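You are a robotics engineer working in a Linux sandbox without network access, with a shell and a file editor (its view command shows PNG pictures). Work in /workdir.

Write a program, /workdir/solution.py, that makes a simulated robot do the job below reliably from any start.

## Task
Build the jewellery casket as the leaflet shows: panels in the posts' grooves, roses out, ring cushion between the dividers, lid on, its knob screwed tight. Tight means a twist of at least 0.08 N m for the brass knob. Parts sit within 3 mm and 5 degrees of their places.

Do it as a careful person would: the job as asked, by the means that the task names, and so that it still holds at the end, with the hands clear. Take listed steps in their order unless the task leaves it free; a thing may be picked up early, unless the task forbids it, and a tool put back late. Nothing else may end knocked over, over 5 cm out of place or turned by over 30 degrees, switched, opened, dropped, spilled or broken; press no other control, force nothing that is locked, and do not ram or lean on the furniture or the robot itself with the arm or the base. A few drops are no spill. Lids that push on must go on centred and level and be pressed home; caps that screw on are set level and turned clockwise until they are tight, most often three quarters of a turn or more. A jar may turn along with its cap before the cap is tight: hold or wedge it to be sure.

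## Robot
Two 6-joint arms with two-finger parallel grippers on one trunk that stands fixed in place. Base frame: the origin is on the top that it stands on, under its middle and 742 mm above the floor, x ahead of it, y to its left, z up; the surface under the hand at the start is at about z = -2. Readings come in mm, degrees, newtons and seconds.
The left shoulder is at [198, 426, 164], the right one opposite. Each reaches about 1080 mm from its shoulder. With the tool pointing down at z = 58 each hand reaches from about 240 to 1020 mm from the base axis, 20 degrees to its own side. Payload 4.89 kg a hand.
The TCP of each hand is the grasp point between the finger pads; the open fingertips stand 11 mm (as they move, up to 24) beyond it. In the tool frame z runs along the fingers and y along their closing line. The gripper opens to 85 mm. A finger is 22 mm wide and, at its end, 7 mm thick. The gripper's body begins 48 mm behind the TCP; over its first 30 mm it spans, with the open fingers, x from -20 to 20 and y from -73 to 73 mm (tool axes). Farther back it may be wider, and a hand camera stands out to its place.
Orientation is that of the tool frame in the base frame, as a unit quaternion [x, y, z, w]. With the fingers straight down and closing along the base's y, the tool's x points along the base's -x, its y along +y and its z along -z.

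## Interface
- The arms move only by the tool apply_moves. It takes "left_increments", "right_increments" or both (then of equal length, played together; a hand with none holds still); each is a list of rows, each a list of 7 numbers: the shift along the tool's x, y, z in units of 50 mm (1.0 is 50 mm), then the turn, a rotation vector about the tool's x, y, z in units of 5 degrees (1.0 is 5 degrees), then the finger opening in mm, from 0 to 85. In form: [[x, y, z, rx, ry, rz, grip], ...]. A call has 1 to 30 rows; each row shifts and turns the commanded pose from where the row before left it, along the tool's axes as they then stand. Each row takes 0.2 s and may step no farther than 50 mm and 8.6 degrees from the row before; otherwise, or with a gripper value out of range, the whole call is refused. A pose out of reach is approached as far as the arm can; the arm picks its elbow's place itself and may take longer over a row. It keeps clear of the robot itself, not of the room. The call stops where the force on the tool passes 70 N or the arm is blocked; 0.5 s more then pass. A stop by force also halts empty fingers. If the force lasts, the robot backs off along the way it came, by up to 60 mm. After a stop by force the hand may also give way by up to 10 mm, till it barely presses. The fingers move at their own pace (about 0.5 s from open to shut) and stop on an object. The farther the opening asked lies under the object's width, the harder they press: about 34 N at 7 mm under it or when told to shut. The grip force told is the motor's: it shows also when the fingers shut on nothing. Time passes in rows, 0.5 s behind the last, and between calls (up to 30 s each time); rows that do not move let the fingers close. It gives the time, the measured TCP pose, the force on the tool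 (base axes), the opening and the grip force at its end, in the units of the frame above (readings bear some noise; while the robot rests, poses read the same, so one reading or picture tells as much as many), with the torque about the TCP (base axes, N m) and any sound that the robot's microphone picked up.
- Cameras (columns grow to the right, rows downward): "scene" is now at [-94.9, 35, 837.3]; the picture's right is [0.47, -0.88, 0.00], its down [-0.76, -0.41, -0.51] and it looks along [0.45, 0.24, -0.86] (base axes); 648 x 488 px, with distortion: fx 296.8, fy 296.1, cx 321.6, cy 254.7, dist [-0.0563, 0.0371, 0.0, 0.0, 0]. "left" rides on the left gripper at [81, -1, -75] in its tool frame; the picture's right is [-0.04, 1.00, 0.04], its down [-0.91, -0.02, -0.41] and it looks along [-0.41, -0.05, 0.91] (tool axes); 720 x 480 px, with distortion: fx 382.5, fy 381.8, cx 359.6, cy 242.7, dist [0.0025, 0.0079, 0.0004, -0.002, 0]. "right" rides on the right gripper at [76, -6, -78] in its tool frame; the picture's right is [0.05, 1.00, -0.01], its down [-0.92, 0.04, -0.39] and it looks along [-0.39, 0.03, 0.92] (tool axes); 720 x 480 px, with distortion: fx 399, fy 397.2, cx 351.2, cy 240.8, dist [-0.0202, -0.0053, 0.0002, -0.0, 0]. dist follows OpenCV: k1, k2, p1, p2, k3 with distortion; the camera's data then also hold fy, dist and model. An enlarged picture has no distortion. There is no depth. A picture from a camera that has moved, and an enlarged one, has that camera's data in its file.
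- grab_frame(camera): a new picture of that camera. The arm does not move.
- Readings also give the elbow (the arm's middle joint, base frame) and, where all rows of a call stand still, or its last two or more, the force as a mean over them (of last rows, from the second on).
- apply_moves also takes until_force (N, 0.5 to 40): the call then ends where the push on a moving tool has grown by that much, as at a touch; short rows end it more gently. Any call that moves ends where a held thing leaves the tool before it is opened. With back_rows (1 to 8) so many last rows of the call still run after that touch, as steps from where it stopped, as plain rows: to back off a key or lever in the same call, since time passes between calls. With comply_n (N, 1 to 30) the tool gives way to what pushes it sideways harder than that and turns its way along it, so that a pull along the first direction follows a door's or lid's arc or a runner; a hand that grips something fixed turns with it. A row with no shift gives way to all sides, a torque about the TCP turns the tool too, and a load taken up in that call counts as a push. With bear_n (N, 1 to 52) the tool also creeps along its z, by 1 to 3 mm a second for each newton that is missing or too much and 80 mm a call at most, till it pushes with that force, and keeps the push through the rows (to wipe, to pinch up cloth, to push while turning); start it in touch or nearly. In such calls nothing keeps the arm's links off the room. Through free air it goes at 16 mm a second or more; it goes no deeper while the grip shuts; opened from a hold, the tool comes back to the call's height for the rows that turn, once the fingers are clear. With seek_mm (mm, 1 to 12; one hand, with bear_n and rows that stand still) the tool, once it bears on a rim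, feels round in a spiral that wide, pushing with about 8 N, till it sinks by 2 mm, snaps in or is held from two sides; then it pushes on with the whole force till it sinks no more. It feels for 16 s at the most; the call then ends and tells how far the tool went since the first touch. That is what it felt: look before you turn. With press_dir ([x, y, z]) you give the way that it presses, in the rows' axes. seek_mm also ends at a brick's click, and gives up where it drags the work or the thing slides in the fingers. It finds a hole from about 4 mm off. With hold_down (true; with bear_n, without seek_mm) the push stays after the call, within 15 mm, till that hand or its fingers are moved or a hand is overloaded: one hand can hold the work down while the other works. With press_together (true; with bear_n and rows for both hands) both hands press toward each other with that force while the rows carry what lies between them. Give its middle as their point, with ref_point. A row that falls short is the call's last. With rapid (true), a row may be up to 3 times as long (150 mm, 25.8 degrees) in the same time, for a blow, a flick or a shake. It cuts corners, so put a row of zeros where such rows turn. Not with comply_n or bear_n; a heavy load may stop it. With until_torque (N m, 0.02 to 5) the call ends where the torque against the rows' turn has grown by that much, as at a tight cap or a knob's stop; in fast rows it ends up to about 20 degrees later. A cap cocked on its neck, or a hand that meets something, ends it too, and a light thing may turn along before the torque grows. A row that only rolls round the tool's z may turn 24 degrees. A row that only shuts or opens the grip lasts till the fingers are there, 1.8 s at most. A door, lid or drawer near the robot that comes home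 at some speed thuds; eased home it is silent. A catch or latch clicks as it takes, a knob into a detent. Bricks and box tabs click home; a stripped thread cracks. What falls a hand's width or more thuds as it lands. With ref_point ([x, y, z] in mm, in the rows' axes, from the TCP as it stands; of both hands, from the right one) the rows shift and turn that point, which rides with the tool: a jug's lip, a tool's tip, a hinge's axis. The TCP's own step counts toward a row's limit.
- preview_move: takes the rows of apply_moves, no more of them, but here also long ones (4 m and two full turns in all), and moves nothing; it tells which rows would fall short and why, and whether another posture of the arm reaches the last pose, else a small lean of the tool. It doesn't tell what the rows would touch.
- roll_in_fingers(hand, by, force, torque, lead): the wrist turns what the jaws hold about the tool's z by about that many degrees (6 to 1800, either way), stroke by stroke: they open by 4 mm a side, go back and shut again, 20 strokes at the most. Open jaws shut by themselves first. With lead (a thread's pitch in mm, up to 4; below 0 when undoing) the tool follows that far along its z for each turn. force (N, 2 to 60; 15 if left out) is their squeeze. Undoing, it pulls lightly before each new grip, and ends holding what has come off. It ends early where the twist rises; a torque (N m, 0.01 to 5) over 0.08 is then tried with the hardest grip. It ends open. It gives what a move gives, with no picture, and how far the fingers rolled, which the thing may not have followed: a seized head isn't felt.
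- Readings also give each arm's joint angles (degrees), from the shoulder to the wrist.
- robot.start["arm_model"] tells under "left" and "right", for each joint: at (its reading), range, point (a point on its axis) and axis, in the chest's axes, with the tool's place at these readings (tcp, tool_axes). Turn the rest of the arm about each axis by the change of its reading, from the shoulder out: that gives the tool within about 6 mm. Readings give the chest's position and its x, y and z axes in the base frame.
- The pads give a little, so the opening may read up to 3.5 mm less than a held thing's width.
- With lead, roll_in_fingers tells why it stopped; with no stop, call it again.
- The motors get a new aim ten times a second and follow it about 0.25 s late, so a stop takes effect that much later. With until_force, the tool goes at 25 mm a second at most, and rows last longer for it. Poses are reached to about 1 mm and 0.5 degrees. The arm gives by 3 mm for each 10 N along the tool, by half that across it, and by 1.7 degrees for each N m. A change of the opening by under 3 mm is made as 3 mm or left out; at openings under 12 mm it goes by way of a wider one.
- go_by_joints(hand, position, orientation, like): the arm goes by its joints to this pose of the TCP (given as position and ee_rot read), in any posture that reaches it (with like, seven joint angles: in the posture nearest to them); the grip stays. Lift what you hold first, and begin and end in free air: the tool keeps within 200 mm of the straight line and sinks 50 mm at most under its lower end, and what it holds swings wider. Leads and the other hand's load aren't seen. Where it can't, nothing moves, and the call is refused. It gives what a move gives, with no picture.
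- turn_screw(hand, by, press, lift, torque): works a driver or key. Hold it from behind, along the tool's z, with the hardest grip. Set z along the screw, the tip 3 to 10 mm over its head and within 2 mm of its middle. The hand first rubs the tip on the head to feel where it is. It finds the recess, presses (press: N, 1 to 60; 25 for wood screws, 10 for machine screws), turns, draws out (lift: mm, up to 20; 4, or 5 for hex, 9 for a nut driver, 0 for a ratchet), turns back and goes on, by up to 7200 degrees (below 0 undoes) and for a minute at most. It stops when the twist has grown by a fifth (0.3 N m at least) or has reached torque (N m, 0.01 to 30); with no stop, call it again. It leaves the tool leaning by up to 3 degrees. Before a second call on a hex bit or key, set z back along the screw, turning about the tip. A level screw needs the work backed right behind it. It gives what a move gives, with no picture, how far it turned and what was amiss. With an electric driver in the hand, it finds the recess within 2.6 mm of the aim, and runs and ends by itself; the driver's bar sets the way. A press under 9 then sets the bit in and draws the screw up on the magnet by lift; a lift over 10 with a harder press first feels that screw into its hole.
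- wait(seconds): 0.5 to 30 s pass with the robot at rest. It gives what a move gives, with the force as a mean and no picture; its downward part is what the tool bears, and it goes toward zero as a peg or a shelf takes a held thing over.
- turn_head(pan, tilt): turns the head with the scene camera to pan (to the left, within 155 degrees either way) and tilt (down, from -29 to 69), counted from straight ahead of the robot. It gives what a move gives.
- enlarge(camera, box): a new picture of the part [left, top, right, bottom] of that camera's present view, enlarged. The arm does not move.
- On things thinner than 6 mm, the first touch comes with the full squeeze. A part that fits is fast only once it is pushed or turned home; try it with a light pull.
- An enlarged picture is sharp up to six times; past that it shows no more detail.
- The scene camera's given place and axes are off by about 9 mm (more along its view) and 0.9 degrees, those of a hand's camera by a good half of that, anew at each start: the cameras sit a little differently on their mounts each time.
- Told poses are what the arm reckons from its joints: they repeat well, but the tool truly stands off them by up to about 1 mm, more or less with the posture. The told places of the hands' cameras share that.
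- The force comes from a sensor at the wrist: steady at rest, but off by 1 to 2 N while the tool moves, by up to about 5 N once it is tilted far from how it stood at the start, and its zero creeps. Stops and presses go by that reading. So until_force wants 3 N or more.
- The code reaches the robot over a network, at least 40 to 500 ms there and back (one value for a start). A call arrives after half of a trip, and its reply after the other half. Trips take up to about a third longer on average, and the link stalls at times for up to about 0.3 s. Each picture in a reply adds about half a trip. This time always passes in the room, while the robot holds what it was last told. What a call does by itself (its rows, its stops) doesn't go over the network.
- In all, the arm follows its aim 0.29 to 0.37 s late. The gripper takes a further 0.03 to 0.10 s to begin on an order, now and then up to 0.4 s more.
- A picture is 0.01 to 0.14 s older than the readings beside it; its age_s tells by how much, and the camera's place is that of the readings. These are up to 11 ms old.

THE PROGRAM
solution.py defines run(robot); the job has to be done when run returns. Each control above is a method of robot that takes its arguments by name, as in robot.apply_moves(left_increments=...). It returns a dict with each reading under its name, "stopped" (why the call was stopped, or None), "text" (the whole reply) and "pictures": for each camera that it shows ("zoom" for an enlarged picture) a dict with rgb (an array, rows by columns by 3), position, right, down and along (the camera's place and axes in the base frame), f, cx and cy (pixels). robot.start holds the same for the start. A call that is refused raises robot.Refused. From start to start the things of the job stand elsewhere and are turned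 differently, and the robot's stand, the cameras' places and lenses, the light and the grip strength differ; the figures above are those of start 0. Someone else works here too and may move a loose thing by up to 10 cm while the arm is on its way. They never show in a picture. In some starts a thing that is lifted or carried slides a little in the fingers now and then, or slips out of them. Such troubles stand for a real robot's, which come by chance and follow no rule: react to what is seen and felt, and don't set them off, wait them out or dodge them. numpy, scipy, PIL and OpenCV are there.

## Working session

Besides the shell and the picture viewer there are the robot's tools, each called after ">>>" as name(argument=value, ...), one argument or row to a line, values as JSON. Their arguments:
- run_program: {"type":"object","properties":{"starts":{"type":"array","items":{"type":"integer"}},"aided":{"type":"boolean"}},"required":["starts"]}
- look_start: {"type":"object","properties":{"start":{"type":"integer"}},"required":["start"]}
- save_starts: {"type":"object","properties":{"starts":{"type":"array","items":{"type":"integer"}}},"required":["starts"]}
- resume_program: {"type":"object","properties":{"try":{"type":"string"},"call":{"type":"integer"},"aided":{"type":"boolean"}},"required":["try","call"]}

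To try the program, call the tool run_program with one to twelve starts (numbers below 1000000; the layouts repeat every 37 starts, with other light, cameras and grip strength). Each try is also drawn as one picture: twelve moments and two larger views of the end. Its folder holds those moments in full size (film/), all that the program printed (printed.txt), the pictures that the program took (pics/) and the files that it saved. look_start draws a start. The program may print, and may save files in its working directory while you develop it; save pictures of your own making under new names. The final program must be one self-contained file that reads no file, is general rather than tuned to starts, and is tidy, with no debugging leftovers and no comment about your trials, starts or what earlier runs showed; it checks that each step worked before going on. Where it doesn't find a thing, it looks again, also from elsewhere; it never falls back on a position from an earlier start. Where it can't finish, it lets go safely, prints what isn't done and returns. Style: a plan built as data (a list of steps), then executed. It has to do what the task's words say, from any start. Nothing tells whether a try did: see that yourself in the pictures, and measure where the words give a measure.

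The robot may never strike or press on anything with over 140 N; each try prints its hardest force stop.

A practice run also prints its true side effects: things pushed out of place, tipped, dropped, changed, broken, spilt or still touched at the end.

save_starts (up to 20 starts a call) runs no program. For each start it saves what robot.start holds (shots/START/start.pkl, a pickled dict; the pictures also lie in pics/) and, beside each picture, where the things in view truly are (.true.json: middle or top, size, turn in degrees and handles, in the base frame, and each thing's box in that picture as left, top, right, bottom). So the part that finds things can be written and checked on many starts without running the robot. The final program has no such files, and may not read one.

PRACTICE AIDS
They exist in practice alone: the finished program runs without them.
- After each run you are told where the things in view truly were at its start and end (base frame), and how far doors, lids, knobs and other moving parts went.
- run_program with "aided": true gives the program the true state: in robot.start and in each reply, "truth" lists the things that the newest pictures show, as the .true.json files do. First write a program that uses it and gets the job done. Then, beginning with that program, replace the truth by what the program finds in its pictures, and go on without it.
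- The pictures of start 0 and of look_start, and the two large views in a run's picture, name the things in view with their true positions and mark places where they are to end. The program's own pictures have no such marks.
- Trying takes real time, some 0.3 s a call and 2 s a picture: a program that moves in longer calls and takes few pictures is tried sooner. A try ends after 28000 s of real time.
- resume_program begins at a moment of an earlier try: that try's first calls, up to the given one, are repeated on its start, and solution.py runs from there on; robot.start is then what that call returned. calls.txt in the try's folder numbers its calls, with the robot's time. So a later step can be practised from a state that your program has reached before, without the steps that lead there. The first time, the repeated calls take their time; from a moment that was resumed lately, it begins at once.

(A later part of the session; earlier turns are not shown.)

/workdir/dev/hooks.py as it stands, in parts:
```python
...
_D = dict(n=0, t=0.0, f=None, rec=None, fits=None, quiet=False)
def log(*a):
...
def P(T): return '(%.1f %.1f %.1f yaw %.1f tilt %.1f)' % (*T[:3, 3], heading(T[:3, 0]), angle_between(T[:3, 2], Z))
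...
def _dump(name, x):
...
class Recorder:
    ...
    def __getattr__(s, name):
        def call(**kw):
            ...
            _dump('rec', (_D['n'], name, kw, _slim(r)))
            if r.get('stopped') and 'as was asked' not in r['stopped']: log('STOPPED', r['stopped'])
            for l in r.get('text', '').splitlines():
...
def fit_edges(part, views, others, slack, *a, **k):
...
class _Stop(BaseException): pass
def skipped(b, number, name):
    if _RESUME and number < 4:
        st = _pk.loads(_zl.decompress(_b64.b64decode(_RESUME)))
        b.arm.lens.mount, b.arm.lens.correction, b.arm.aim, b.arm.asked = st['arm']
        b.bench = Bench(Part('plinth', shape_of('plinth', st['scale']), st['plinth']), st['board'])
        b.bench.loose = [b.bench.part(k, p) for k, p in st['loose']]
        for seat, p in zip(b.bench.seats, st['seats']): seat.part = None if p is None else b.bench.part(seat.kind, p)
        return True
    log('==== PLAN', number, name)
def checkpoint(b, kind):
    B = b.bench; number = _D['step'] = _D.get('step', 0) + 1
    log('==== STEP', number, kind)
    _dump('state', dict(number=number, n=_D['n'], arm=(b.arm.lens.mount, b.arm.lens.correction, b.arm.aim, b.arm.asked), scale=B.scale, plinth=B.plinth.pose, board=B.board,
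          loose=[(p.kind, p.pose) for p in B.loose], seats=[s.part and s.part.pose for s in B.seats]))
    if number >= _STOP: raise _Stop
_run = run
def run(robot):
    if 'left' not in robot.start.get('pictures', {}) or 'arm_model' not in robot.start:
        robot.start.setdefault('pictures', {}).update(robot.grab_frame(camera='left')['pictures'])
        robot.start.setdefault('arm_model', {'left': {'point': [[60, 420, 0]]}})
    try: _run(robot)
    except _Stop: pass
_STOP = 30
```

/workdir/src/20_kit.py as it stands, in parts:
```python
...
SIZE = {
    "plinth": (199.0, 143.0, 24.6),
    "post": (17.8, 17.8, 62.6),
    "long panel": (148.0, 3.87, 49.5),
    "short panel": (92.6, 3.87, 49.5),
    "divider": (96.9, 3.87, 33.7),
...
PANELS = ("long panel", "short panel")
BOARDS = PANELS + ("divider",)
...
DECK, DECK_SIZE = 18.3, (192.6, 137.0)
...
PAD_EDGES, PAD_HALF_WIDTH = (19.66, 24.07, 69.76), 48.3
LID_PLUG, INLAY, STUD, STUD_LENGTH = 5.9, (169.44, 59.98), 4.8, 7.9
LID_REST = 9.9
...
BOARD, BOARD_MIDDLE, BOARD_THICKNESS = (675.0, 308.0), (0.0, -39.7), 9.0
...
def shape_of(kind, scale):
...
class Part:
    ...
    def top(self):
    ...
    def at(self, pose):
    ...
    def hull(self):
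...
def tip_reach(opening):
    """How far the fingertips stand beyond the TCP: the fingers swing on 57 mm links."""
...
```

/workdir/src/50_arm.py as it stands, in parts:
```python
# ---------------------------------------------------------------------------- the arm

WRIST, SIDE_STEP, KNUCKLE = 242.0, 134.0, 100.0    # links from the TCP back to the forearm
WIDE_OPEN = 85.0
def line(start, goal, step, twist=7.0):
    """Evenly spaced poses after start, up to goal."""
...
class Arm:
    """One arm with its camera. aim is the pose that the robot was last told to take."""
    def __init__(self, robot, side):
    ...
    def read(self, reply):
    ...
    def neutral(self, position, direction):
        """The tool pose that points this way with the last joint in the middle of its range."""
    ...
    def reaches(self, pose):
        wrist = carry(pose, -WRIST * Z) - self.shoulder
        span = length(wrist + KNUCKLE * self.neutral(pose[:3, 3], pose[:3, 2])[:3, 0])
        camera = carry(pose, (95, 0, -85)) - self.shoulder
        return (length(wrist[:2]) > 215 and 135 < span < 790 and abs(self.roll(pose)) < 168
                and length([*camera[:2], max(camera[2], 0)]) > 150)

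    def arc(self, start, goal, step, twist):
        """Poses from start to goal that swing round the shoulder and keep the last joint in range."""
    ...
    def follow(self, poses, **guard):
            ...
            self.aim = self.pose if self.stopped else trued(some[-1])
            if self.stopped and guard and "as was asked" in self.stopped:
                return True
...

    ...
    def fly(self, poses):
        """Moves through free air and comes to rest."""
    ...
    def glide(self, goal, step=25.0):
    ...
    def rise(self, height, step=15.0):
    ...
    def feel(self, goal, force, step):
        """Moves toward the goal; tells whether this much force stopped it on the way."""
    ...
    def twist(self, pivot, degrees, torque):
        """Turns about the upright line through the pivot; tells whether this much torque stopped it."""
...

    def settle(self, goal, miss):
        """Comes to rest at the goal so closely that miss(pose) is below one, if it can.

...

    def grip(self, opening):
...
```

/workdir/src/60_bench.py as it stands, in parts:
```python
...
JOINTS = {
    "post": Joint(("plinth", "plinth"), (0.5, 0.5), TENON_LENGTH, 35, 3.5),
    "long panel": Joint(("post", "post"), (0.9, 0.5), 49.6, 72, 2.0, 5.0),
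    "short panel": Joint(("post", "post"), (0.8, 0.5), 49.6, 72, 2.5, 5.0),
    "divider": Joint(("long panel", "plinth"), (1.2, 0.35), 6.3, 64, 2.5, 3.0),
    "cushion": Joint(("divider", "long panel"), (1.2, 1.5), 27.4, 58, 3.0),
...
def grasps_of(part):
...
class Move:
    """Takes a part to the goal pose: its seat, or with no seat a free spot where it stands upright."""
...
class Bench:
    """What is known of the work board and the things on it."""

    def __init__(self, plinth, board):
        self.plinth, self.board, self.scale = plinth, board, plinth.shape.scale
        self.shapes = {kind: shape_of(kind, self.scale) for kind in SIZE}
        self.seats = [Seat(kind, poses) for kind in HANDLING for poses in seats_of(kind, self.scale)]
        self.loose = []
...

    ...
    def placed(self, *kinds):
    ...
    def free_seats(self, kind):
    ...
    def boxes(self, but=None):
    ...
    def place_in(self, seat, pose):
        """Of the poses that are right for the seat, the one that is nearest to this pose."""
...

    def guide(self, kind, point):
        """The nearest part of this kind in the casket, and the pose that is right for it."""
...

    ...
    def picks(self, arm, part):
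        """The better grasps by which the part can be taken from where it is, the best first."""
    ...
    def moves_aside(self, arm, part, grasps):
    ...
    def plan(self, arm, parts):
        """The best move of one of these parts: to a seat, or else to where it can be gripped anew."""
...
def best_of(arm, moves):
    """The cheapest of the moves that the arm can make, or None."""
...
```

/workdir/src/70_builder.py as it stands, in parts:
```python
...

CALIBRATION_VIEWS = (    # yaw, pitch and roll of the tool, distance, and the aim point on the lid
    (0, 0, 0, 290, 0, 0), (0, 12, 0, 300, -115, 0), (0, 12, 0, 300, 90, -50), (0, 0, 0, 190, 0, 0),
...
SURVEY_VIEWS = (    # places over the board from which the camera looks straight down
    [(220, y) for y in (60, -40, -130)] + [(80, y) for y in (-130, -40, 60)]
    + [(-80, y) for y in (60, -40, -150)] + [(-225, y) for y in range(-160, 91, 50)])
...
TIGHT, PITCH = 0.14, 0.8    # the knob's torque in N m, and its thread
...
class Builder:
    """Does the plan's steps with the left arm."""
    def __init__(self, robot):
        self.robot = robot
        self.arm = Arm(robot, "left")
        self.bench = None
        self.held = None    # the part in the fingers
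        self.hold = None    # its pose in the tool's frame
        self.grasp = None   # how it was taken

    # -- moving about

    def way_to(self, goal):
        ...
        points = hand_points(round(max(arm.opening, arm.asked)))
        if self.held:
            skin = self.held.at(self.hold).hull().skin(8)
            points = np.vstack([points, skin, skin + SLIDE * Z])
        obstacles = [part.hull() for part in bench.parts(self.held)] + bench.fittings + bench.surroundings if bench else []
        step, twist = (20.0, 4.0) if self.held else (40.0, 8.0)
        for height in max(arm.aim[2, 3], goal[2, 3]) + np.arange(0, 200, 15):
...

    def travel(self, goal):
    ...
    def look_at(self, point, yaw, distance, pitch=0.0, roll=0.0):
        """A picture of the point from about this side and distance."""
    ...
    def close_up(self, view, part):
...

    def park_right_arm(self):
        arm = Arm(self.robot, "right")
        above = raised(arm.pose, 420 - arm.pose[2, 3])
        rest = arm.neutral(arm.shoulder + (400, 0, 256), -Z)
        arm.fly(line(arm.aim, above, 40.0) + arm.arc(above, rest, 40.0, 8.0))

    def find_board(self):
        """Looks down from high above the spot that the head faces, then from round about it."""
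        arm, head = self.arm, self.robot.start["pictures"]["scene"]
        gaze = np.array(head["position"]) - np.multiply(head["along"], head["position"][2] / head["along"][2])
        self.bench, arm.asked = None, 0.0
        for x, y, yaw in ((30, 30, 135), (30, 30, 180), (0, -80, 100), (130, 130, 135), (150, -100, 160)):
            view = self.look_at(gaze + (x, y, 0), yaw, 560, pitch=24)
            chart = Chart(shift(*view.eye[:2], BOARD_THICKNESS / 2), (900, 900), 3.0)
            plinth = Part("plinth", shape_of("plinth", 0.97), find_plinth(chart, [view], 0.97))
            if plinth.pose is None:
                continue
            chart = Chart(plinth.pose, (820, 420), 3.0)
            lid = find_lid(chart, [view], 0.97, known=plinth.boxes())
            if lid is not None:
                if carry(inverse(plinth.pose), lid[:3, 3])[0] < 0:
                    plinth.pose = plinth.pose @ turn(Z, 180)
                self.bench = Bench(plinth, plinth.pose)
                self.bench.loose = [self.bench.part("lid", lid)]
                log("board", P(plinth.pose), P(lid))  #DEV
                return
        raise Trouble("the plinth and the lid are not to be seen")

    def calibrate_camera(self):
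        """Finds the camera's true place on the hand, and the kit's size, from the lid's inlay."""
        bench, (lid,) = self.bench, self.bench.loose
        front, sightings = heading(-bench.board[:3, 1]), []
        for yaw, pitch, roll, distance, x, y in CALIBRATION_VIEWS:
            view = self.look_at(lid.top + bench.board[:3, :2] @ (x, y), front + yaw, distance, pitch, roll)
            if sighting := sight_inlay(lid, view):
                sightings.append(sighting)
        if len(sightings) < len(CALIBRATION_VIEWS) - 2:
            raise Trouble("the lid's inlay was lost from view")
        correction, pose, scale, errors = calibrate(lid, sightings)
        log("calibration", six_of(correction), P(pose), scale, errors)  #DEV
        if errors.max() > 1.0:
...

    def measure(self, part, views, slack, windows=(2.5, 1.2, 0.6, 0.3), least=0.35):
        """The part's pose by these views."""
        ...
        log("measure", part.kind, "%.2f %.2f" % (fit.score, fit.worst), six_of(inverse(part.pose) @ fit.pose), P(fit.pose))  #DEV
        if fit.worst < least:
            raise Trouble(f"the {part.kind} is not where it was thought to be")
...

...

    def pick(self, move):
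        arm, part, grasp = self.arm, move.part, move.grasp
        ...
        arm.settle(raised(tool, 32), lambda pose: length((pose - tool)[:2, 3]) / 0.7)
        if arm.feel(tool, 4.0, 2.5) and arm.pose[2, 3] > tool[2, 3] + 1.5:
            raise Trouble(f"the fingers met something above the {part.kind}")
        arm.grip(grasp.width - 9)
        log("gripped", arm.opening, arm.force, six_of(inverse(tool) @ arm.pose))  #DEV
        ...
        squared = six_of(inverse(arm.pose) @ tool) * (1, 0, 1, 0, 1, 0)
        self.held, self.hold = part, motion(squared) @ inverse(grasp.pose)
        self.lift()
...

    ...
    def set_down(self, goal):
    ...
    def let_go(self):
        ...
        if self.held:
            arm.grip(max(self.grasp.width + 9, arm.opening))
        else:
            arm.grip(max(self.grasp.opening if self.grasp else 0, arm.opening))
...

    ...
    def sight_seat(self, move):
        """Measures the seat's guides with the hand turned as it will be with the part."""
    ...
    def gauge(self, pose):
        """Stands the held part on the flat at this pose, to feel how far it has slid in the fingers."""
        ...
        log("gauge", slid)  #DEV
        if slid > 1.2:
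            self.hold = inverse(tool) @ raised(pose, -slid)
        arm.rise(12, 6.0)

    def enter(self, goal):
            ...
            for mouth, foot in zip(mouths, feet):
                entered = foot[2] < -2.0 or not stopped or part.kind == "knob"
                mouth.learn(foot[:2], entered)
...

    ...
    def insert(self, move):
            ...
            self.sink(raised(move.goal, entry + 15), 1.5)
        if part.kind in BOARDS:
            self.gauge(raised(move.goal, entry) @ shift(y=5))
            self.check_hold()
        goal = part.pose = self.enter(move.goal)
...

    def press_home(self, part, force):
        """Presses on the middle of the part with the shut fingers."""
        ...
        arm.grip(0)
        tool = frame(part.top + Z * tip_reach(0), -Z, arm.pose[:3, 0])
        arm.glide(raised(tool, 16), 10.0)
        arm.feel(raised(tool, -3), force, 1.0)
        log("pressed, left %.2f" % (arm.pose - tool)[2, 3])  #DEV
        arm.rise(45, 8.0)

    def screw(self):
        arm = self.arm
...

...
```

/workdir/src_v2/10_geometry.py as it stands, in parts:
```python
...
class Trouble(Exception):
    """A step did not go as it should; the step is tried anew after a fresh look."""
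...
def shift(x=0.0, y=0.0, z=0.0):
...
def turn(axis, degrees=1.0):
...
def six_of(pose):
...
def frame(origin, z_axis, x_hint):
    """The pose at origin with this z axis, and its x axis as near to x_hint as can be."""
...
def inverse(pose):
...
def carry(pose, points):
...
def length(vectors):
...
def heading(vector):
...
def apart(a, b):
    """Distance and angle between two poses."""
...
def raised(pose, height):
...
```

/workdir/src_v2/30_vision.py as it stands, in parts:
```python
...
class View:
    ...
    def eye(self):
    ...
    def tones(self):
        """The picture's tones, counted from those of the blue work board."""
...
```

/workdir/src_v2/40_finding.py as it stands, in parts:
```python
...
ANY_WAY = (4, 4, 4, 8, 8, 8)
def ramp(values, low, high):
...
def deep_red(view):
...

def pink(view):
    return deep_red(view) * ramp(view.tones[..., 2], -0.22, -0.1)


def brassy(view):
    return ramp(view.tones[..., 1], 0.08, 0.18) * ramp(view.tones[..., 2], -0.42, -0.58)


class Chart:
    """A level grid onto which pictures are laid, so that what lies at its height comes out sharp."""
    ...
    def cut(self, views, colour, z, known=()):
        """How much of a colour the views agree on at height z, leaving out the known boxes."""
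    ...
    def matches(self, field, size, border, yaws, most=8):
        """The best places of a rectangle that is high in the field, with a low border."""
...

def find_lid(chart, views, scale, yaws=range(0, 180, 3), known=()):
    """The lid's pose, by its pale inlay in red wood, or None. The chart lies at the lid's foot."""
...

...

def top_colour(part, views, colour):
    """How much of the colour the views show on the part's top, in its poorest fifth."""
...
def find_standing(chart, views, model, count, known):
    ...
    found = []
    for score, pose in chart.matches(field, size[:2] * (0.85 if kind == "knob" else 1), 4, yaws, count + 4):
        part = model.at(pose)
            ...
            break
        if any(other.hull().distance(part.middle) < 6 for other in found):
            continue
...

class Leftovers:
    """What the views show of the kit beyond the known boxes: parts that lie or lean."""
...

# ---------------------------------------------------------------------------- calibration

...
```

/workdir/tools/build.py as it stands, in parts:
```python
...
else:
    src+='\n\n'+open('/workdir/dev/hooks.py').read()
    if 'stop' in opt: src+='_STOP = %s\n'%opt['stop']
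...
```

```bash
cd /workdir && python - <<'E'
import sys;sys.path.insert(0,'tools')
from ed import *
block('src/40_finding.py','def pink(view)','def brassy','''def wooden(view):
    return deep_red(view) * ramp(view.tones[..., 2], -0.1, -0.22)


def blue_or_red(view):
    return np.maximum(ramp(view.tones[..., 2] - view.tones[..., 1], -0.26, -0.14), deep_red(view) / 2)


''')
block('src/40_finding.py','def find_lid(','def top_colour','''def find_board(view):
    """Roughly, the pose of the blue work board's middle, or None."""
    chart = Chart(shift(*view.eye[:2], BOARD_THICKNESS / 2), (1300, 1300), 8.0)
    score, pose = chart.matches(chart.cut([view], blue_or_red, 0), BOARD, 24, range(-90, 90, 2), 1)[0]
    log("board match", score, P(pose))  #DEV
    return pose if score > 0.3 else None


def find_lid(chart, views, scale, known):
    """The lid's pose, by its pale inlay in red wood, or None. The chart lies at the lid's foot."""
    field = chart.cut(views, deep_red, SIZE["lid"][2] * scale, known)
    score, pose = chart.matches(-field, np.multiply(INLAY, scale), 9, range(0, 180, 3), 1)[0]
    log("lid match", score)  #DEV
    return pose if score > 0.35 else None


def find_plinth(chart, views, scale):
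    """The plinth's pose, by the wood round its lining, or None. The chart lies at the plinth's foot."""
    field = chart.cut(views, wooden, (DECK + 3) * scale)
    size = np.multiply((PAD_EDGES[2], PAD_HALF_WIDTH), 2 * scale)
    score, pose = chart.matches(-field, size, 15, range(-90, 90, 2), 1)[0]
    log("plinth match", score)  #DEV
    return pose if score > 0.35 else None


''')
block('src/40_finding.py','class Leftovers','# ------------------------------------------------------------------------'+'---- calibration','')
sub('src/40_finding.py','yaws, count + 4)','yaws, 14)','''        if any(other.hull().distance(part.middle) < 6 for other in found):''','''        if any(other.hull().distance(part.middle) < 6 for other in found) or top_colour(part, views, colour) < 0.4:''')
sub('src/50_arm.py','''"as was asked" in self.stopped''','''"asked" in self.stopped''',
'''        span = length(wrist + KNUCKLE * self.neutral(pose[:3, 3], pose[:3, 2])[:3, 0])
''','''        knuckle = wrist + KNUCKLE * self.neutral(pose[:3, 3], pose[:3, 2])[:3, 0]
''','''135 < span < 790 and abs(self.roll(pose)) < 168
                and length''','''135 < length(knuckle) < 790 and (knuckle + self.shoulder)[2] > 125
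                and abs(self.roll(pose)) < 168 and length''',
'''    def settle(self''','''    def screw(self, degrees, torque, lead):
        """Turns what lies between the fingers clockwise; tells whether this much torque stopped it."""
        self.read(self.robot.roll_in_fingers(hand=self.side, by=degrees, torque=torque, lead=lead))
        log("screw", six_of(inverse(self.aim) @ self.pose), self.force, self.opening)  #DEV
        self.aim, self.asked = self.pose, min(self.opening, WIDE_OPEN)
        if self.stopped and "asked" not in self.stopped:
            raise Trouble("the turning stopped: " + self.stopped)
        return bool(self.stopped)

    def settle(self''')
sub('dev/hooks.py',"'as was asked' not in","'asked' not in")
block('src/70_builder.py','    def park_right_arm','    def measure','''    def park_right_arm(self):
        arm = self.helper
        rest = arm.neutral(arm.shoulder + (400, 0, 256), -Z)
        if apart(arm.pose, rest)[0] > 10:
            above = raised(arm.pose, (rest - arm.pose)[2, 3])
            arm.fly(line(arm.aim, above, 40.0) + arm.arc(above, rest, 40.0, 8.0))

    def find_bench(self):
        """Finds the work board and the plinth on it, unless they are known."""
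        if self.bench:
            return
        board, lid = self.overview()
        self.bench = Bench(board, lid.shape.scale)
        self.bench.loose = [lid]
        try:
            lid = self.calibrate_camera(lid)
            board = self.locate_plinth(raised(board, (lid.pose - board)[2, 3] - LID_REST + 2), lid.shape.scale)
        finally:
            self.bench = None
        self.bench = Bench(board, lid.shape.scale)

    def overview(self):
        """Roughly, the plinth's pose and the lid, seen from high above where the head faces."""
        arm, head = self.arm, self.robot.start["pictures"]["scene"]
        gaze = np.array(head["position"]) - np.multiply(head["along"], head["position"][2] / head["along"][2])
        arm.asked, scale = 0.0, 0.97
        for x, y, yaw in np.roll(OVERVIEWS, -self.troubles, 0):
            middle = find_board(self.look_at(gaze + (x, y, 0), yaw, 560, pitch=24))
            if middle is None:
                continue
            if carry(inverse(middle), arm.shoulder)[1] > 0:
                middle = middle @ turn(Z, 180)
            views = [self.look_at(carry(middle, (x, 130, 0)), heading(-middle[:3, 1]), 480, 24) for x in (0, 120)]
            plinth = find_plinth(Chart(middle, (380, 330), 2.0), views, scale)
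            if plinth is None:
                continue
            known = Part("plinth", shape_of("plinth", scale), plinth).boxes()
            lid = find_lid(Chart(raised(plinth, LID_REST), (820, 480), 3.0), views, scale, known)
            if lid is not None:
                log("board", P(plinth), P(lid))  #DEV
                return plinth, Part("lid", shape_of("lid", scale), lid)
        raise Trouble("the plinth and the lid are not to be seen")

    def calibrate_camera(self, lid):
        """Finds the camera's true place on the hand from the lid's inlay; gives the lid in its true size."""
        board, sightings = self.bench.board, []
        for yaw, pitch, roll, distance, x, y in CALIBRATION_VIEWS:
            view = self.look_at(lid.top + board[:3, :2] @ (x, y), self.bench.front + yaw, distance, pitch, roll)
            if sighting := sight_inlay(lid, view):
                sightings.append(sighting)
        if len(sightings) < len(CALIBRATION_VIEWS) - 2 - self.troubles:
            raise Trouble("the lid's inlay was lost from view")
        correction, pose, scale, errors = calibrate(lid, sightings)
        log("calibration", six_of(correction), P(pose), scale, errors)  #DEV
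        if errors.max() > 1.0:
            raise Trouble("the pictures of the lid do not agree")
        self.arm.lens.correction = correction
        return Part("lid", shape_of("lid", scale), pose)

    def locate_plinth(self, near, scale):
        views = [self.look_at(carry(near, DECK * Z), self.bench.front + yaw, 250, 10) for yaw in (70, 0, -70)]
        plinth = Part("plinth", shape_of("plinth", scale), find_plinth(Chart(near, (340, 300)), views, scale))
        if plinth.pose is None:
            raise Trouble("the plinth was lost from view")
        fits = [fit_edges(plinth.at(raised(plinth.pose, z)), views, (), (4, 4, 6, 0.02, 0.02, 3), (3.0, 1.5, 0.8, 0.4))
                for z in (-3, 0, 3)]
        fit = max(fits, key=lambda fit: fit.score)
        log("plinth", P(fit.pose), [round(f.score, 2) for f in fits], fit.worst, fit.pose[2, 3] - near[2, 3])  #DEV
        if fit.score < 0.4:
            raise Trouble("the plinth cannot be measured")
        return fit.pose

    def survey(self):
        """Looks the whole board over: first for the parts where they were, then for the missing ones."""
        bench, self.arm.asked = self.bench, 0.0
        aside = (0, 20, -20)[self.troubles % 3]
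        views = [self.look_at(carry(bench.board, (x + aside, y + aside, 0)), bench.front, 280, 24)
                 for x, y in SURVEY_VIEWS]
        checkpoint(self, "survey", views)  #DEV
        bench.recheck(views)
        bench.search(views)
        log("survey", [part.kind for part in bench.loose])  #DEV

''')
sub('src/70_builder.py','''        self.arm = Arm(robot, "left")
''','''        self.arm, self.helper = Arm(robot, "left"), Arm(robot, "right")
        self.troubles = 0
''','CALIBRATION_VIEWS = (','''OVERVIEWS = ((30, 30, 135), (30, 30, 180), (0, -80, 100), (130, 130, 135), (150, -100, 160))
CALIBRATION_VIEWS = (''','''        if fit.worst < least:''','''        if fit.worst < least and fit.score < least + 0.3:''',
'''        if part.kind in BOARDS:
            self.gauge(raised(move.goal, entry) @ shift(y=5))
''','''        if part.kind not in ("cushion", "lid"):
            self.gauge(raised(move.goal, entry) @ shift(y=-4.5))
''','''        if slid > 1.2:
''','''        if slid > 1.2 or self.held.kind == "knob":
''','''entered = foot[2] < -2.0 or not stopped or part.kind == "knob"''','''entered = foot[2] < (-1.6 if part.kind == "knob" else -2.0) or not stopped''',
'''        self.held, self.hold = part,''','''        self.origin = part.pose
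        self.held, self.hold = part,''','''        self.grasp = None   # how it was taken
''','''        self.grasp = None   # how it was taken
        self.origin = None  # where it was taken from
''')
block('src/70_builder.py','    def screw(self):',None,'''    def look_over(self, part):
        """Measures the part from both sides where it has been left."""
        self.arm.asked = WIDE_OPEN
        yaw = heading(self.arm.pose[:3, 0])
        views = [self.close_up(self.look_at(part.middle, yaw, 210, 5, roll), part) for roll in (20, -20)]
        part.pose = self.measure(part, views, (3, 3, 1, 2, 1, 4), least=0.3)

    def install(self, kind):
        """Fills all the seats of this kind."""
        arm, bench = self.arm, self.bench
        while bench.free_seats(kind):
            checkpoint(self, kind)  #DEV
            parts = [part for part in bench.loose if part.kind == kind]
            if not parts:
                raise Trouble(f"no {kind} is to be seen")
            if part := next(filter(bench.seat_under, parts), None):
                self.travel(raised(arm.neutral(part.top, -Z), 70))
                self.look_over(part)
                if not bench.book(part):
                    self.press_home(part, 8.0)
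                    part.pose = bench.place_in(bench.seat_under(part), part.pose)
                    self.look_over(part)
                if bench.book(part):
                    continue
            move = bench.plan(arm, [part] if part else parts)
            log("MOVE", kind, P(move.part.pose), "pitch", move.grasp.pitch, "cost %.1f" % move.cost, P(move.goal), bool(move.seat))  #DEV
            if not move.seat:
                self.pick(move)
                self.set_down(move.goal)
                continue
            self.sight_seat(move)
            self.pick(move)
            self.insert(move)
            if kind == "knob":
                move.part.pose, self.held = arm.pose @ self.hold, None
                arm.screw(STROKE, TIGHT, PITCH)
            self.let_go()
            if kind == "cushion":
                self.press_home(move.part, 4.0)
            self.look_over(move.part)
            if not bench.book(move.part):
                raise Trouble(f"the {kind} does not sit right")

    def tighten(self):
        """Screws the knob down, a few strokes at a time, and proves the torque by a slow last turn."""
        arm, (lid, knob) = self.arm, self.bench.placed("lid", "knob")
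        self.grasp = next(grasps_of(knob))
        tool = arm.neutral(carry(knob.pose, self.grasp.pose[:3, 3]), -Z)
        gap = knob.pose[2, 3] - lid.top[2]
        arm.asked = self.grasp.opening
        self.travel(raised(tool, 45))
        for turns in np.arange(0, 12, STROKE / 360):
            self.reach_for(knob, raised(tool, -min(turns * PITCH, gap)))
            if arm.screw(STROKE, TIGHT, PITCH):
                break
        arm.grip(self.grasp.width - 9)
        tight = arm.twist(arm.pose[:3, 3], -40, TIGHT)
        self.let_go()
        knob.pose = raised(knob.pose, -gap)
        self.look_over(knob)
        log("knob gap", gap, knob.pose[2, 3] - lid.top[2])  #DEV
        if not tight or knob.pose[2, 3] > lid.top[2] + 2:
            raise Trouble("the knob does not come tight")

    def free_hand(self):
        """Puts down what the hand still holds, and lifts the hand clear."""
        arm, bench, part = self.arm, self.bench, self.held
        if part:
            arm.grip(arm.asked)
        if part and arm.opening > max(self.grasp.width - 5, 2):
            try:
                if not arm.feel(raised(arm.pose, JOINTS[part.kind].above), 6.0, 2.5):
                    part.pose = arm.pose @ self.hold
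                    move = best_of(arm, bench.moves_aside(arm, part, [self.grasp]))
                    self.set_down(move.goal if move else self.origin)
            except Trouble:
                arm.feel(raised(arm.pose, bench.board[2, 3] - arm.pose[2, 3]), 3.0, 2.0)
        if self.grasp:
            self.let_go()

    def withdraw(self):
        self.travel(self.arm.neutral(self.bench.middle[:3, 3] + 300 * Z, -Z))

    def give_up(self):
        for action in (self.free_hand, self.withdraw) if self.bench else ():
            try:
                action()
            except (Trouble, self.robot.Refused) as trouble:
                print(f"letting go: {trouble}")


PLAN = [
    ("free the hand", Builder.free_hand),
    ("park the right arm", Builder.park_right_arm),
    ("find the work board", Builder.find_bench),
    ("find the parts", Builder.survey),
    ("stand the posts in the plinth", Builder.install, "post"),
    ("slide the long panels into the grooves, roses out", Builder.install, "long panel"),
    ("slide the short panels into the grooves, roses out", Builder.install, "short panel"),
    ("stand the dividers in the lining", Builder.install, "divider"),
    ("lay the ring cushion between the dividers", Builder.install, "cushion"),
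    ("put the lid on", Builder.install, "lid"),
    ("start the knob on its stud", Builder.install, "knob"),
    ("screw the knob tight", Builder.tighten),
    ("take the hand clear", Builder.withdraw),
]
TRIES = 6


def run(robot):
    """Goes through the plan; after a trouble it begins anew, and what is done is passed over."""
    robot = Recorder(robot)  #DEV
    builder, tries, number = Builder(robot), [0] * len(PLAN), 0
    while number < len(PLAN):
        name, action, *arguments = PLAN[number]
        if skipped(builder, number, name): number += 1; continue  #DEV
        try:
            action(builder, *arguments)
            number += 1
        except (Trouble, robot.Refused) as trouble:
            log("TROUBLE", trouble)  #DEV
            print(f"{name}: {trouble}")
            builder.troubles += 1
            tries[number] += 1
            if tries[number] == TRIES:
                builder.give_up()
                print("Not done:", "; ".join(step[0] for step in PLAN[number:-1]))
                return
            number = 0
    print("The casket is built.")
''')
sub('src/70_builder.py','''        if arm.feel(tool, 4.0, 2.5) and arm.pose[2, 3] > tool[2, 3] + 1.5:
            raise Trouble(f"the fingers met something above the {part.kind}")
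''','''        self.reach_for(part, tool)
''','''    def pick(self, move):''','''    def reach_for(self, part, tool):
        if self.arm.feel(tool, 4.0, 2.5) and apart(self.arm.pose, tool)[0] > 2:
            raise Trouble(f"the fingers met something on their way to the {part.kind}")

    def pick(self, move):''',
'''        if self.held:
            arm.grip(max(self.grasp.width + 9, arm.opening))
        else:
            arm.grip(max(self.grasp.opening if self.grasp else 0, arm.opening))
''','''        arm.grip(max(self.grasp.width + 9, arm.opening))
''','''        self.held = None
        arm.rise(45, 8.0)''','''        self.held = self.grasp = None
        arm.rise(45, 8.0)''','''        tool = frame(part.top + Z * tip_reach(0), -Z, arm.pose[:3, 0])
        arm.glide(raised(tool, 16), 10.0)
        arm.feel(raised(tool, -3), force, 1.0)
''','''        tool = frame(part.top + Z * tip_reach(0), -Z, arm.pose[:3, 0])
        home = self.bench.place_in(self.bench.seat_under(part), part.pose)
        self.travel(raised(tool, 35))
        arm.glide(raised(tool, 16), 10.0)
        arm.feel(raised(tool, (home - part.pose)[2, 3] - 3), force, 1.0)
        part.pose = raised(part.pose, (arm.pose - tool)[2, 3])
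''','''                    part.pose = bench.place_in(bench.seat_under(part), part.pose)
''','')
sub('src/60_bench.py','''    def __init__(self, plinth, board):
        self.plinth, self.board, self.scale = plinth, board, plinth.shape.scale
        self.shapes = {kind: shape_of(kind, self.scale) for kind in SIZE}
''','''    def __init__(self, board, scale):
        self.board, self.scale, self.front = board, scale, heading(-board[:3, 1])
        self.shapes = {kind: shape_of(kind, scale) for kind in SIZE}
        self.plinth = self.part("plinth", board)
''','''    def guide(self, kind''','''    def seat_under(self, part):
        """The free seat that the part has entered, or None."""
        for seat in self.free_seats(part.kind):
            right = self.place_in(seat, part.pose)
            offset = part.middle - part.at(right).middle
            if length(offset[:2]) < 5 and -4 < offset[2] < JOINTS[part.kind].entry and apart(right, part.pose)[1] < 20:
                return seat
        return None

    def book(self, part):
        """Books the part as in place if it is; the knob need only stand on its stud."""
        if seat := self.seat_under(part):
            right = self.place_in(seat, part.pose)
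            offset, angle = part.middle - part.at(right).middle, apart(right, part.pose)[1]
            log("INSPECT", part.kind, six_of(inverse(right) @ part.pose))  #DEV
            if part.tilt < 6 if part.kind == "knob" else length(offset) < 2.7 and angle < 4.5:
                seat.part = part
                self.loose.remove(part)
        return part not in self.loose

    def missing(self, kind):
        return len(self.free_seats(kind)) - sum(part.kind == kind for part in self.loose)

    def recheck(self, views):
        """Forgets the parts that the views do not show where they were."""
        for part in self.loose + (self.placed("lid", "knob") or self.placed()):
            fit = fit_edges(part, nearest(views, part.middle), self.boxes(part), ANY_WAY, (2.5, 1.2, 0.6))
            log("recheck", part.kind, part in self.loose, "%.2f" % fit.score, six_of(inverse(part.pose) @ fit.pose))  #DEV
            if part in self.loose and fit.score > 0.55:
                part.pose = fit.pose
            elif part in self.loose:
                self.loose.remove(part)
            elif fit.score < 0.25:
                next(seat for seat in self.seats if seat.part is part).part = None

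    def search(self, views):
        """Finds the missing parts that stand on the board."""
        if self.missing("lid"):
            chart = Chart(raised(self.middle, LID_REST), (800, 440), 2.0)
            if (pose := find_lid(chart, views, self.scale, self.plinth.boxes())) is not None:
                fit = fit_edges(self.part("lid", pose), views, (), ANY_WAY, (4.0, 2.0, 1.0, 0.5))
                log("lid", P(fit.pose), fit.score)  #DEV
                if fit.score > 0.42:
                    self.loose.append(self.part("lid", fit.pose))
        chart = Chart(self.middle @ shift(y=-15), 2 * self.half + (70, 50))
        for kind in ("cushion", "post", "long panel", "short panel", "divider", "knob"):
            if count := self.missing(kind):
                known = [box for part in self.parts() for box in part.boxes()]
                self.loose += find_standing(chart, views, self.part(kind), count, known)
        for part in self.loose:
            if part.kind in PANELS and rose_side(part, views, self.boxes(part)) < 0:
                part.pose = part.pose @ turn(Z, 180)

    def guide(self, kind''')
sub('src/40_finding.py','def top_colour(','''def nearest(views, point, count=7):
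    return sorted(views, key=lambda view: length(view.eye - point))[:count]


def top_colour(''')
block('dev/hooks.py','def skipped','_run = run','''def skipped(b, number, name):
    if _RESUME and number < 4 and not b.troubles:
        st = _pk.loads(_zl.decompress(_b64.b64decode(_RESUME)))
        b.arm.lens.mount, b.arm.lens.correction, b.arm.aim, b.arm.asked = st['arm']
        b.bench = Bench(st['board'], st['scale']); b.bench.plinth.pose = st['plinth']
        b.bench.loose = [b.bench.part(k, p) for k, p in st['loose']]
        for seat, p in zip(b.bench.seats, st['seats']): seat.part = None if p is None else b.bench.part(seat.kind, p)
        return number < 3 or not st.get('views')
    if not b.troubles or number in (3, 11): log('==== PLAN', number, name)
def checkpoint(b, kind, views=()):
    B = b.bench; number = _D['step'] = _D.get('step', 0) + 1
    log('==== STEP', number, kind)
    _dump('state', dict(number=number, n=_D['n'], arm=(b.arm.lens.mount, b.arm.lens.correction, b.arm.aim, b.arm.asked), scale=B.scale, plinth=B.plinth.pose, board=B.board,
          loose=[(p.kind, p.pose) for p in B.loose], seats=[s.part and s.part.pose for s in B.seats], views=[(v.id, v.opening) for v in views]))
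    if number >= _STOP: raise _Stop
''')
sub('dev/hooks.py',"""        robot.start.setdefault('pictures', {}).update(robot.grab_frame(camera='left')['pictures'])
        robot.start.setdefault('arm_model', {'left': {'point': [[60, 420, 0]]}})""","""        for c in ('left', 'right'): robot.start.setdefault('pictures', {}).update(robot.grab_frame(camera=c)['pictures'])
        robot.start.setdefault('arm_model', {'left': {'point': [[60, 420, 0]]}, 'right': {'point': [[60, -420, 0]]}})""",'_STOP = 30','_STOP = 45')
E
cat > dev/x_drop.py <<'E'

def _drop(b, kind, degrees):
    arm, bench = b.arm, b.bench
    if kind in _D: return
    _D[kind] = 1
    rng = np.random.default_rng(int(bench.board[0, 3] * 10) + len(kind))
    parts = [p for p in bench.loose if p.kind == kind]; part = parts[rng.integers(len(parts))]
    b.pick(Move(part, bench.picks(arm, part)[0], None, None, 0))
    arm.rise(14)
    axis = part.pose[:3, 0] * rng.choice((-1, 1)) if kind in BOARDS else turn(Z, rng.uniform(0, 360))[:3, 0]
    c = part.at(arm.pose @ b.hold).middle
    arm.feel(shift(*c) @ turn(axis, degrees) @ shift(*-c) @ arm.pose, 5, 6)
    arm.grip(b.grasp.width + 14); b.let_go()
PLAN[4:] = [('drop', _drop, k, d) for k, d in (('knob', 25), ('post', 20), ('long panel', 16), ('divider', 20))] + [('s', Builder.survey), ('drop', _drop, 'short panel', 16), ('s', Builder.survey), ('w', Builder.withdraw)]
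E
python tools/build.py extra=dev/x_drop.py
```

```text
1870 lines
```

>>> run_program(
  starts=[17,23,24,25,27,7],
)

```text
start 17: the program ran to its end; ended at 432 s after 358 calls; force stops 0; side effects: none; picture: runs/015_start17/film.png
truly, at the start (base frame, mm): corner post middle [441.0, 457.0, 30.0], turned -133.0 degrees; corner post middle [406.0, 421.0, 30.0], turned -133.0 degrees; corner post middle [372.0, 385.0, 30.0], turned 134.0 degrees; corner post middle [310.0, 330.0, 29.0], turned 92.0 degrees; long rose panel middle [663.0, 448.0, 23.0], turned -133.0 degrees; long rose panel middle [682.0, 401.0, 23.0], turned 34.0 degrees; short rose panel middle [599.0, 510.0, 23.0], turned -168.0 degrees; short rose panel middle [567.0, 540.0, 23.0], turned -133.0 degrees; divider middle [631.0, 479.0, 16.0], turned 46.0 degrees; divider middle [512.0, 583.0, 16.0], turned 41.0 degrees; ring cushion middle [274.0, 246.0, 14.0], turned -27.0 degrees; casket lid middle [368.0, 137.0, 18.0], turned -54.0 degrees; brass knob middle [206.0, 183.0, 12.0], turned 152.0 degrees; casket leaflet middle [630.0, 124.0, 123.0], turned -133.0 degrees; casket plinth middle [490.0, 307.0, 11.0], turned -133.0 degrees; blue work board middle [462.0, 333.0, 1.0], turned -133.0 degrees
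truly, at the end (base frame, mm): corner post middle [440.0, 458.0, 30.0], turned -133.0 degrees; corner post middle [406.0, 421.0, 30.0], turned -133.0 degrees; corner post middle [371.0, 385.0, 30.0], turned 134.0 degrees; corner post middle [300.0, 357.0, 8.0], turned -17.0 degrees; long rose panel middle [663.0, 449.0, 23.0], turned -133.0 degrees; long rose panel middle [682.0, 401.0, 24.0], turned 34.0 degrees; short rose panel middle [599.0, 510.0, 23.0], turned -168.0 degrees; short rose panel middle [553.0, 553.0, 12.0], turned -133.0 degrees; divider middle [643.0, 469.0, 9.0], turned 47.0 degrees; divider middle [512.0, 583.0, 16.0], turned 41.0 degrees; ring cushion middle [274.0, 246.0, 14.0], turned -27.0 degrees; casket lid middle [368.0, 137.0, 18.0], turned -54.0 degrees; brass knob middle [227.0, 191.0, 10.0], turned 136.0 degrees; casket plinth middle [490.0, 307.0, 11.0], turned -133.0 degrees; blue work board middle [462.0, 333.0, 1.0], turned -133.0 degrees; casket leaflet middle [630.0, 124.0, 123.0], turned -133.0 degrees
drop: the long panel is stuck
The casket is built.

start 23: the program ran to its end; ended at 383 s after 341 calls; force stops 0; side effects: none; picture: runs/015_start23/film.png
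truly, at the start (base frame, mm): corner post middle [358.0, 443.0, 33.0], turned -33.0 degrees; corner post middle [326.0, 405.0, 33.0], turned -130.0 degrees; corner post middle [294.0, 368.0, 33.0], turned 54.0 degrees; corner post middle [214.0, 320.0, 32.0], turned -36.0 degrees; long rose panel middle [580.0, 422.0, 26.0], turned 42.0 degrees; long rose panel middle [613.0, 418.0, 26.0], turned 50.0 degrees; short rose panel middle [538.0, 497.0, 26.0], turned 47.0 degrees; short rose panel middle [479.0, 532.0, 26.0], turned 79.0 degrees; divider middle [424.0, 570.0, 18.0], turned 61.0 degrees; divider middle [512.0, 504.0, 18.0], turned -130.0 degrees; ring cushion middle [188.0, 242.0, 17.0], turned -171.0 degrees; casket lid middle [292.0, 127.0, 22.0], turned 48.0 degrees; brass knob middle [125.0, 178.0, 15.0], turned -116.0 degrees; casket leaflet middle [598.0, 143.0, 126.0], turned -134.0 degrees; casket plinth middle [416.0, 297.0, 14.0], turned -130.0 degrees; yellow shorts middle [173.0, -139.0, 27.0], its own corners (two of the hem, then the upper outer ends) [[133.0, -173.0, -5.0], [226.0, -246.0, -5.0], [307.0, -172.0, -3.0], [210.0, -55.0, -3.0]], the middle of its top edge [244.0, -177.0, -5.0], 18% lying open
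truly, at the end (base frame, mm): corner post middle [358.0, 443.0, 33.0], turned -33.0 degrees; corner post middle [326.0, 405.0, 33.0], turned -130.0 degrees; corner post middle [317.0, 344.0, 18.0], turned 44.0 degrees; corner post middle [214.0, 320.0, 32.0], turned -36.0 degrees; long rose panel middle [580.0, 422.0, 26.0], turned 42.0 degrees; long rose panel middle [628.0, 405.0, 11.0], turned 49.0 degrees; short rose panel middle [538.0, 497.0, 26.0], turned 47.0 degrees; short rose panel middle [487.0, 536.0, 15.0], turned 70.0 degrees; divider middle [424.0, 570.0, 18.0], turned 61.0 degrees; divider middle [512.0, 504.0, 18.0], turned -130.0 degrees; ring cushion middle [188.0, 242.0, 17.0], turned -171.0 degrees; casket lid middle [292.0, 127.0, 22.0], turned 48.0 degrees; brass knob middle [128.0, 213.0, 15.0], turned 147.0 degrees; casket plinth middle [416.0, 297.0, 14.0], turned -130.0 degrees; blue work board middle [387.0, 321.0, 4.0], turned -130.0 degrees; casket leaflet middle [598.0, 143.0, 126.0], turned -134.0 degrees
drop: the divider is not where it was thought to be
The casket is built.

start 24: the program ran to its end; ended at 565 s after 386 calls; force stops 0; side effects: none; picture: runs/015_start24/film.png
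truly, at the start (base frame, mm): corner post middle [449.0, 469.0, 30.0], turned -41.0 degrees; corner post middle [349.0, 409.0, 31.0], turned -135.0 degrees; corner post middle [274.0, 296.0, 30.0], turned 99.0 degrees; long rose panel middle [608.0, 452.0, 24.0], turned 48.0 degrees; long rose panel middle [641.0, 400.0, 24.0], turned 45.0 degrees; short rose panel middle [567.0, 492.0, 24.0], turned 42.0 degrees; short rose panel middle [460.0, 562.0, 24.0], turned -128.0 degrees; divider middle [577.0, 463.0, 17.0], turned -135.0 degrees; divider middle [528.0, 519.0, 17.0], turned -134.0 degrees; ring cushion middle [225.0, 222.0, 15.0], turned -171.0 degrees; casket lid middle [295.0, 112.0, 21.0], turned 45.0 degrees; brass knob middle [169.0, 155.0, 13.0], turned 170.0 degrees; casket leaflet middle [574.0, 85.0, 124.0], turned -135.0 degrees; casket plinth middle [432.0, 292.0, 12.0], turned -135.0 degrees; blue work board middle [404.0, 319.0, 2.0], turned -135.0 degrees; yellow shorts middle [156.0, -124.0, 24.0], its own corners (two of the hem, then the upper outer ends) [[113.0, -155.0, -7.0], [200.0, -234.0, -7.0], [286.0, -167.0, -5.0], [199.0, -42.0, -6.0]], the middle of its top edge [223.0, -167.0, -7.0], 18% lying open
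truly, at the end (base frame, mm): corner post middle [449.0, 469.0, 30.0], turned -41.0 degrees; corner post middle [349.0, 409.0, 31.0], turned -135.0 degrees; corner post middle [305.0, 376.0, 22.0], turned -137.0 degrees; corner post middle [274.0, 296.0, 30.0], turned 99.0 degrees; long rose panel middle [616.0, 446.0, 13.0], turned 46.0 degrees; long rose panel middle [641.0, 400.0, 24.0], turned 45.0 degrees; short rose panel middle [567.0, 492.0, 24.0], turned 42.0 degrees; short rose panel middle [460.0, 562.0, 24.0], turned -128.0 degrees; divider middle [585.0, 454.0, 14.0], turned -135.0 degrees; divider middle [528.0, 519.0, 17.0], turned -134.0 degrees; ring cushion middle [225.0, 222.0, 15.0], turned -171.0 degrees; casket lid middle [295.0, 112.0, 21.0], turned 45.0 degrees; brass knob middle [106.0, 109.0, 2.0], turned 148.0 degrees; casket plinth middle [432.0, 292.0, 12.0], turned -135.0 degrees; blue work board middle [404.0, 319.0, 2.0], turned -135.0 degrees; casket leaflet middle [574.0, 85.0, 124.0], turned -135.0 degrees
drop: the short panel is not where it was thought to be
The casket is built.

start 25: the program ran to its end; ended at 556 s after 385 calls; force stops 0; side effects: none; picture: runs/015_start25/film.png
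truly, at the start (base frame, mm): corner post middle [463.0, 416.0, 28.0], turned 21.0 degrees; corner post middle [371.0, 372.0, 29.0], turned -138.0 degrees; corner post middle [334.0, 339.0, 29.0], turned 129.0 degrees; corner post middle [290.0, 276.0, 28.0], turned 159.0 degrees; long rose panel middle [627.0, 378.0, 22.0], turned 42.0 degrees; long rose panel middle [656.0, 345.0, 22.0], turned -138.0 degrees; short rose panel middle [568.0, 443.0, 22.0], turned 41.0 degrees; short rose panel middle [524.0, 490.0, 22.0], turned 52.0 degrees; divider middle [553.0, 468.0, 15.0], turned 42.0 degrees; divider middle [598.0, 410.0, 15.0], turned 9.0 degrees; ring cushion middle [221.0, 222.0, 13.0], turned 39.0 degrees; casket lid middle [304.0, 91.0, 19.0], turned -60.0 degrees; brass knob middle [176.0, 144.0, 11.0], turned -154.0 degrees; casket leaflet middle [621.0, 103.0, 123.0], turned -139.0 degrees; casket plinth middle [445.0, 252.0, 10.0], turned -138.0 degrees; blue work board middle [419.0, 280.0, 1.0], turned -138.0 degrees
truly, at the end (base frame, mm): corner post middle [463.0, 416.0, 28.0], turned 21.0 degrees; corner post middle [371.0, 372.0, 29.0], turned -138.0 degrees; corner post middle [312.0, 324.0, 20.0], turned 130.0 degrees; corner post middle [290.0, 276.0, 28.0], turned 159.0 degrees; long rose panel middle [627.0, 384.0, 11.0], turned 20.0 degrees; long rose panel middle [656.0, 345.0, 22.0], turned -139.0 degrees; short rose panel middle [568.0, 443.0, 22.0], turned 41.0 degrees; short rose panel middle [524.0, 490.0, 22.0], turned 52.0 degrees; divider middle [560.0, 460.0, 7.0], turned 42.0 degrees; divider middle [597.0, 416.0, 11.0], turned 5.0 degrees; ring cushion middle [221.0, 221.0, 13.0], turned 39.0 degrees; casket lid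 middle [305.0, 91.0, 19.0], turned -61.0 degrees; brass knob middle [191.0, 162.0, 10.0], turned 89.0 degrees; casket plinth middle [445.0, 252.0, 10.0], turned -138.0 degrees; blue work board middle [419.0, 280.0, 1.0], turned -138.0 degrees; casket leaflet middle [621.0, 103.0, 123.0], turned -139.0 degrees
drop: the fingers met something on their way to the short panel
The casket is built.

start 27: the program ran to its end; ended at 411 s after 342 calls; force stops 0; side effects: none; picture: runs/015_start27/film.png
truly, at the start (base frame, mm): corner post middle [379.0, 418.0, 32.0], turned 140.0 degrees; corner post middle [344.0, 383.0, 32.0], turned 45.0 degrees; corner post middle [309.0, 348.0, 32.0], turned 133.0 degrees; corner post middle [233.0, 309.0, 31.0], turned -83.0 degrees; long rose panel middle [597.0, 405.0, 25.0], turned 45.0 degrees; long rose panel middle [623.0, 392.0, 25.0], turned 38.0 degrees; short rose panel middle [453.0, 522.0, 25.0], turned -167.0 degrees; short rose panel middle [575.0, 416.0, 25.0], turned 38.0 degrees; divider middle [541.0, 448.0, 18.0], turned -141.0 degrees; divider middle [504.0, 497.0, 18.0], turned 45.0 degrees; ring cushion middle [180.0, 223.0, 16.0], turned -148.0 degrees; casket lid middle [278.0, 115.0, 22.0], turned 44.0 degrees; brass knob middle [140.0, 150.0, 14.0], turned -26.0 degrees; casket leaflet middle [617.0, 122.0, 126.0], turned -133.0 degrees; casket plinth middle [424.0, 269.0, 13.0], turned -135.0 degrees; blue work board middle [397.0, 295.0, 4.0], turned -135.0 degrees
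truly, at the end (base frame, mm): corner post middle [379.0, 418.0, 32.0], turned 140.0 degrees; corner post middle [344.0, 383.0, 32.0], turned 45.0 degrees; corner post middle [304.0, 309.0, 16.0], turned -102.0 degrees; corner post middle [233.0, 309.0, 31.0], turned -83.0 degrees; long rose panel middle [597.0, 401.0, 15.0], turned 44.0 degrees; long rose panel middle [631.0, 383.0, 15.0], turned 43.0 degrees; short rose panel middle [455.0, 511.0, 14.0], turned -168.0 degrees; short rose panel middle [567.0, 424.0, 15.0], turned 45.0 degrees; divider middle [540.0, 450.0, 18.0], turned -141.0 degrees; divider middle [515.0, 485.0, 11.0], turned 45.0 degrees; ring cushion middle [180.0, 223.0, 16.0], turned -148.0 degrees; casket lid middle [278.0, 115.0, 22.0], turned 44.0 degrees; brass knob middle [140.0, 150.0, 14.0], turned -26.0 degrees; casket plinth middle [424.0, 269.0, 13.0], turned -135.0 degrees; blue work board middle [397.0, 295.0, 4.0], turned -135.0 degrees; casket leaflet middle [617.0, 122.0, 126.0], turned -133.0 degrees
drop: the knob is not where it was thought to be
The casket is built.

start 7: the program crashed; ended at 333 s after 290 calls; force stops 0; side effects: none; picture: runs/015_start7/film.png
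truly, at the start (base frame, mm): corner post middle [422.0, 438.0, 36.0], turned 25.0 degrees; corner post middle [413.0, 396.0, 37.0], turned -136.0 degrees; corner post middle [339.0, 379.0, 16.0], turned -1.0 degrees; corner post middle [283.0, 312.0, 36.0], turned 74.0 degrees; long rose panel middle [665.0, 413.0, 30.0], turned 44.0 degrees; long rose panel middle [693.0, 404.0, 30.0], turned 41.0 degrees; short rose panel middle [617.0, 478.0, 30.0], turned 7.0 degrees; short rose panel middle [647.0, 430.0, 30.0], turned 43.0 degrees; divider middle [546.0, 544.0, 23.0], turned 77.0 degrees; divider middle [574.0, 506.0, 23.0], turned 44.0 degrees; ring cushion middle [257.0, 223.0, 21.0], turned 28.0 degrees; casket lid middle [375.0, 98.0, 27.0], turned 48.0 degrees; brass knob middle [225.0, 147.0, 19.0], turned 135.0 degrees; blue work board middle [465.0, 308.0, 9.0], turned -136.0 degrees; casket plinth middle [491.0, 281.0, 18.0], turned -136.0 degrees; casket leaflet middle [671.0, 136.0, 131.0], turned -134.0 degrees
truly, at the end (base frame, mm): corner post middle [283.0, 312.0, 36.0], turned 74.0 degrees; long rose panel middle [656.0, 424.0, 21.0], turned 42.0 degrees; long rose panel middle [693.0, 404.0, 30.0], turned 41.0 degrees; short rose panel middle [614.0, 490.0, 24.0], turned 9.0 degrees; short rose panel middle [637.0, 439.0, 20.0], turned 45.0 degrees; divider middle [535.0, 546.0, 15.0], turned 84.0 degrees; divider middle [573.0, 507.0, 23.0], turned 44.0 degrees; ring cushion middle [257.0, 223.0, 21.0], turned 28.0 degrees; casket lid middle [375.0, 98.0, 27.0], turned 48.0 degrees; brass knob middle [226.0, 136.0, 19.0], turned 137.0 degrees; casket leaflet middle [671.0, 136.0, 131.0], turned -134.0 degrees; casket plinth middle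 [492.0, 281.0, 18.0], turned -136.0 degrees; blue work board middle [465.0, 308.0, 9.0], turned -136.0 degrees
drop: the hand fell short of its aim
Traceback (most recent call last):
  File "solution.py", line 1854, in run
    try: _run(robot)
         ~~~~^^^^^^^
  File "solution.py", line 1774, in run
    action(builder, *arguments)
    ~~~~~~^^^^^^^^^^^^^^^^^^^^^
  File "solution.py", line 1863, in _drop
    parts = [p for p in bench.loose if p.kind == kind]; part = parts[rng.integers(len(parts))]
                                                                     ~~~~~~~~~~~~^^^^^^^^^^^^
  File "numpy/random/_generator.pyx", line 677, in numpy.random._generator.Generator.integers
  File "numpy/random/_bounded_integers.pyx", line 1334, in numpy.random._bounded_integers._rand_int64
ValueError: high <= 0
```

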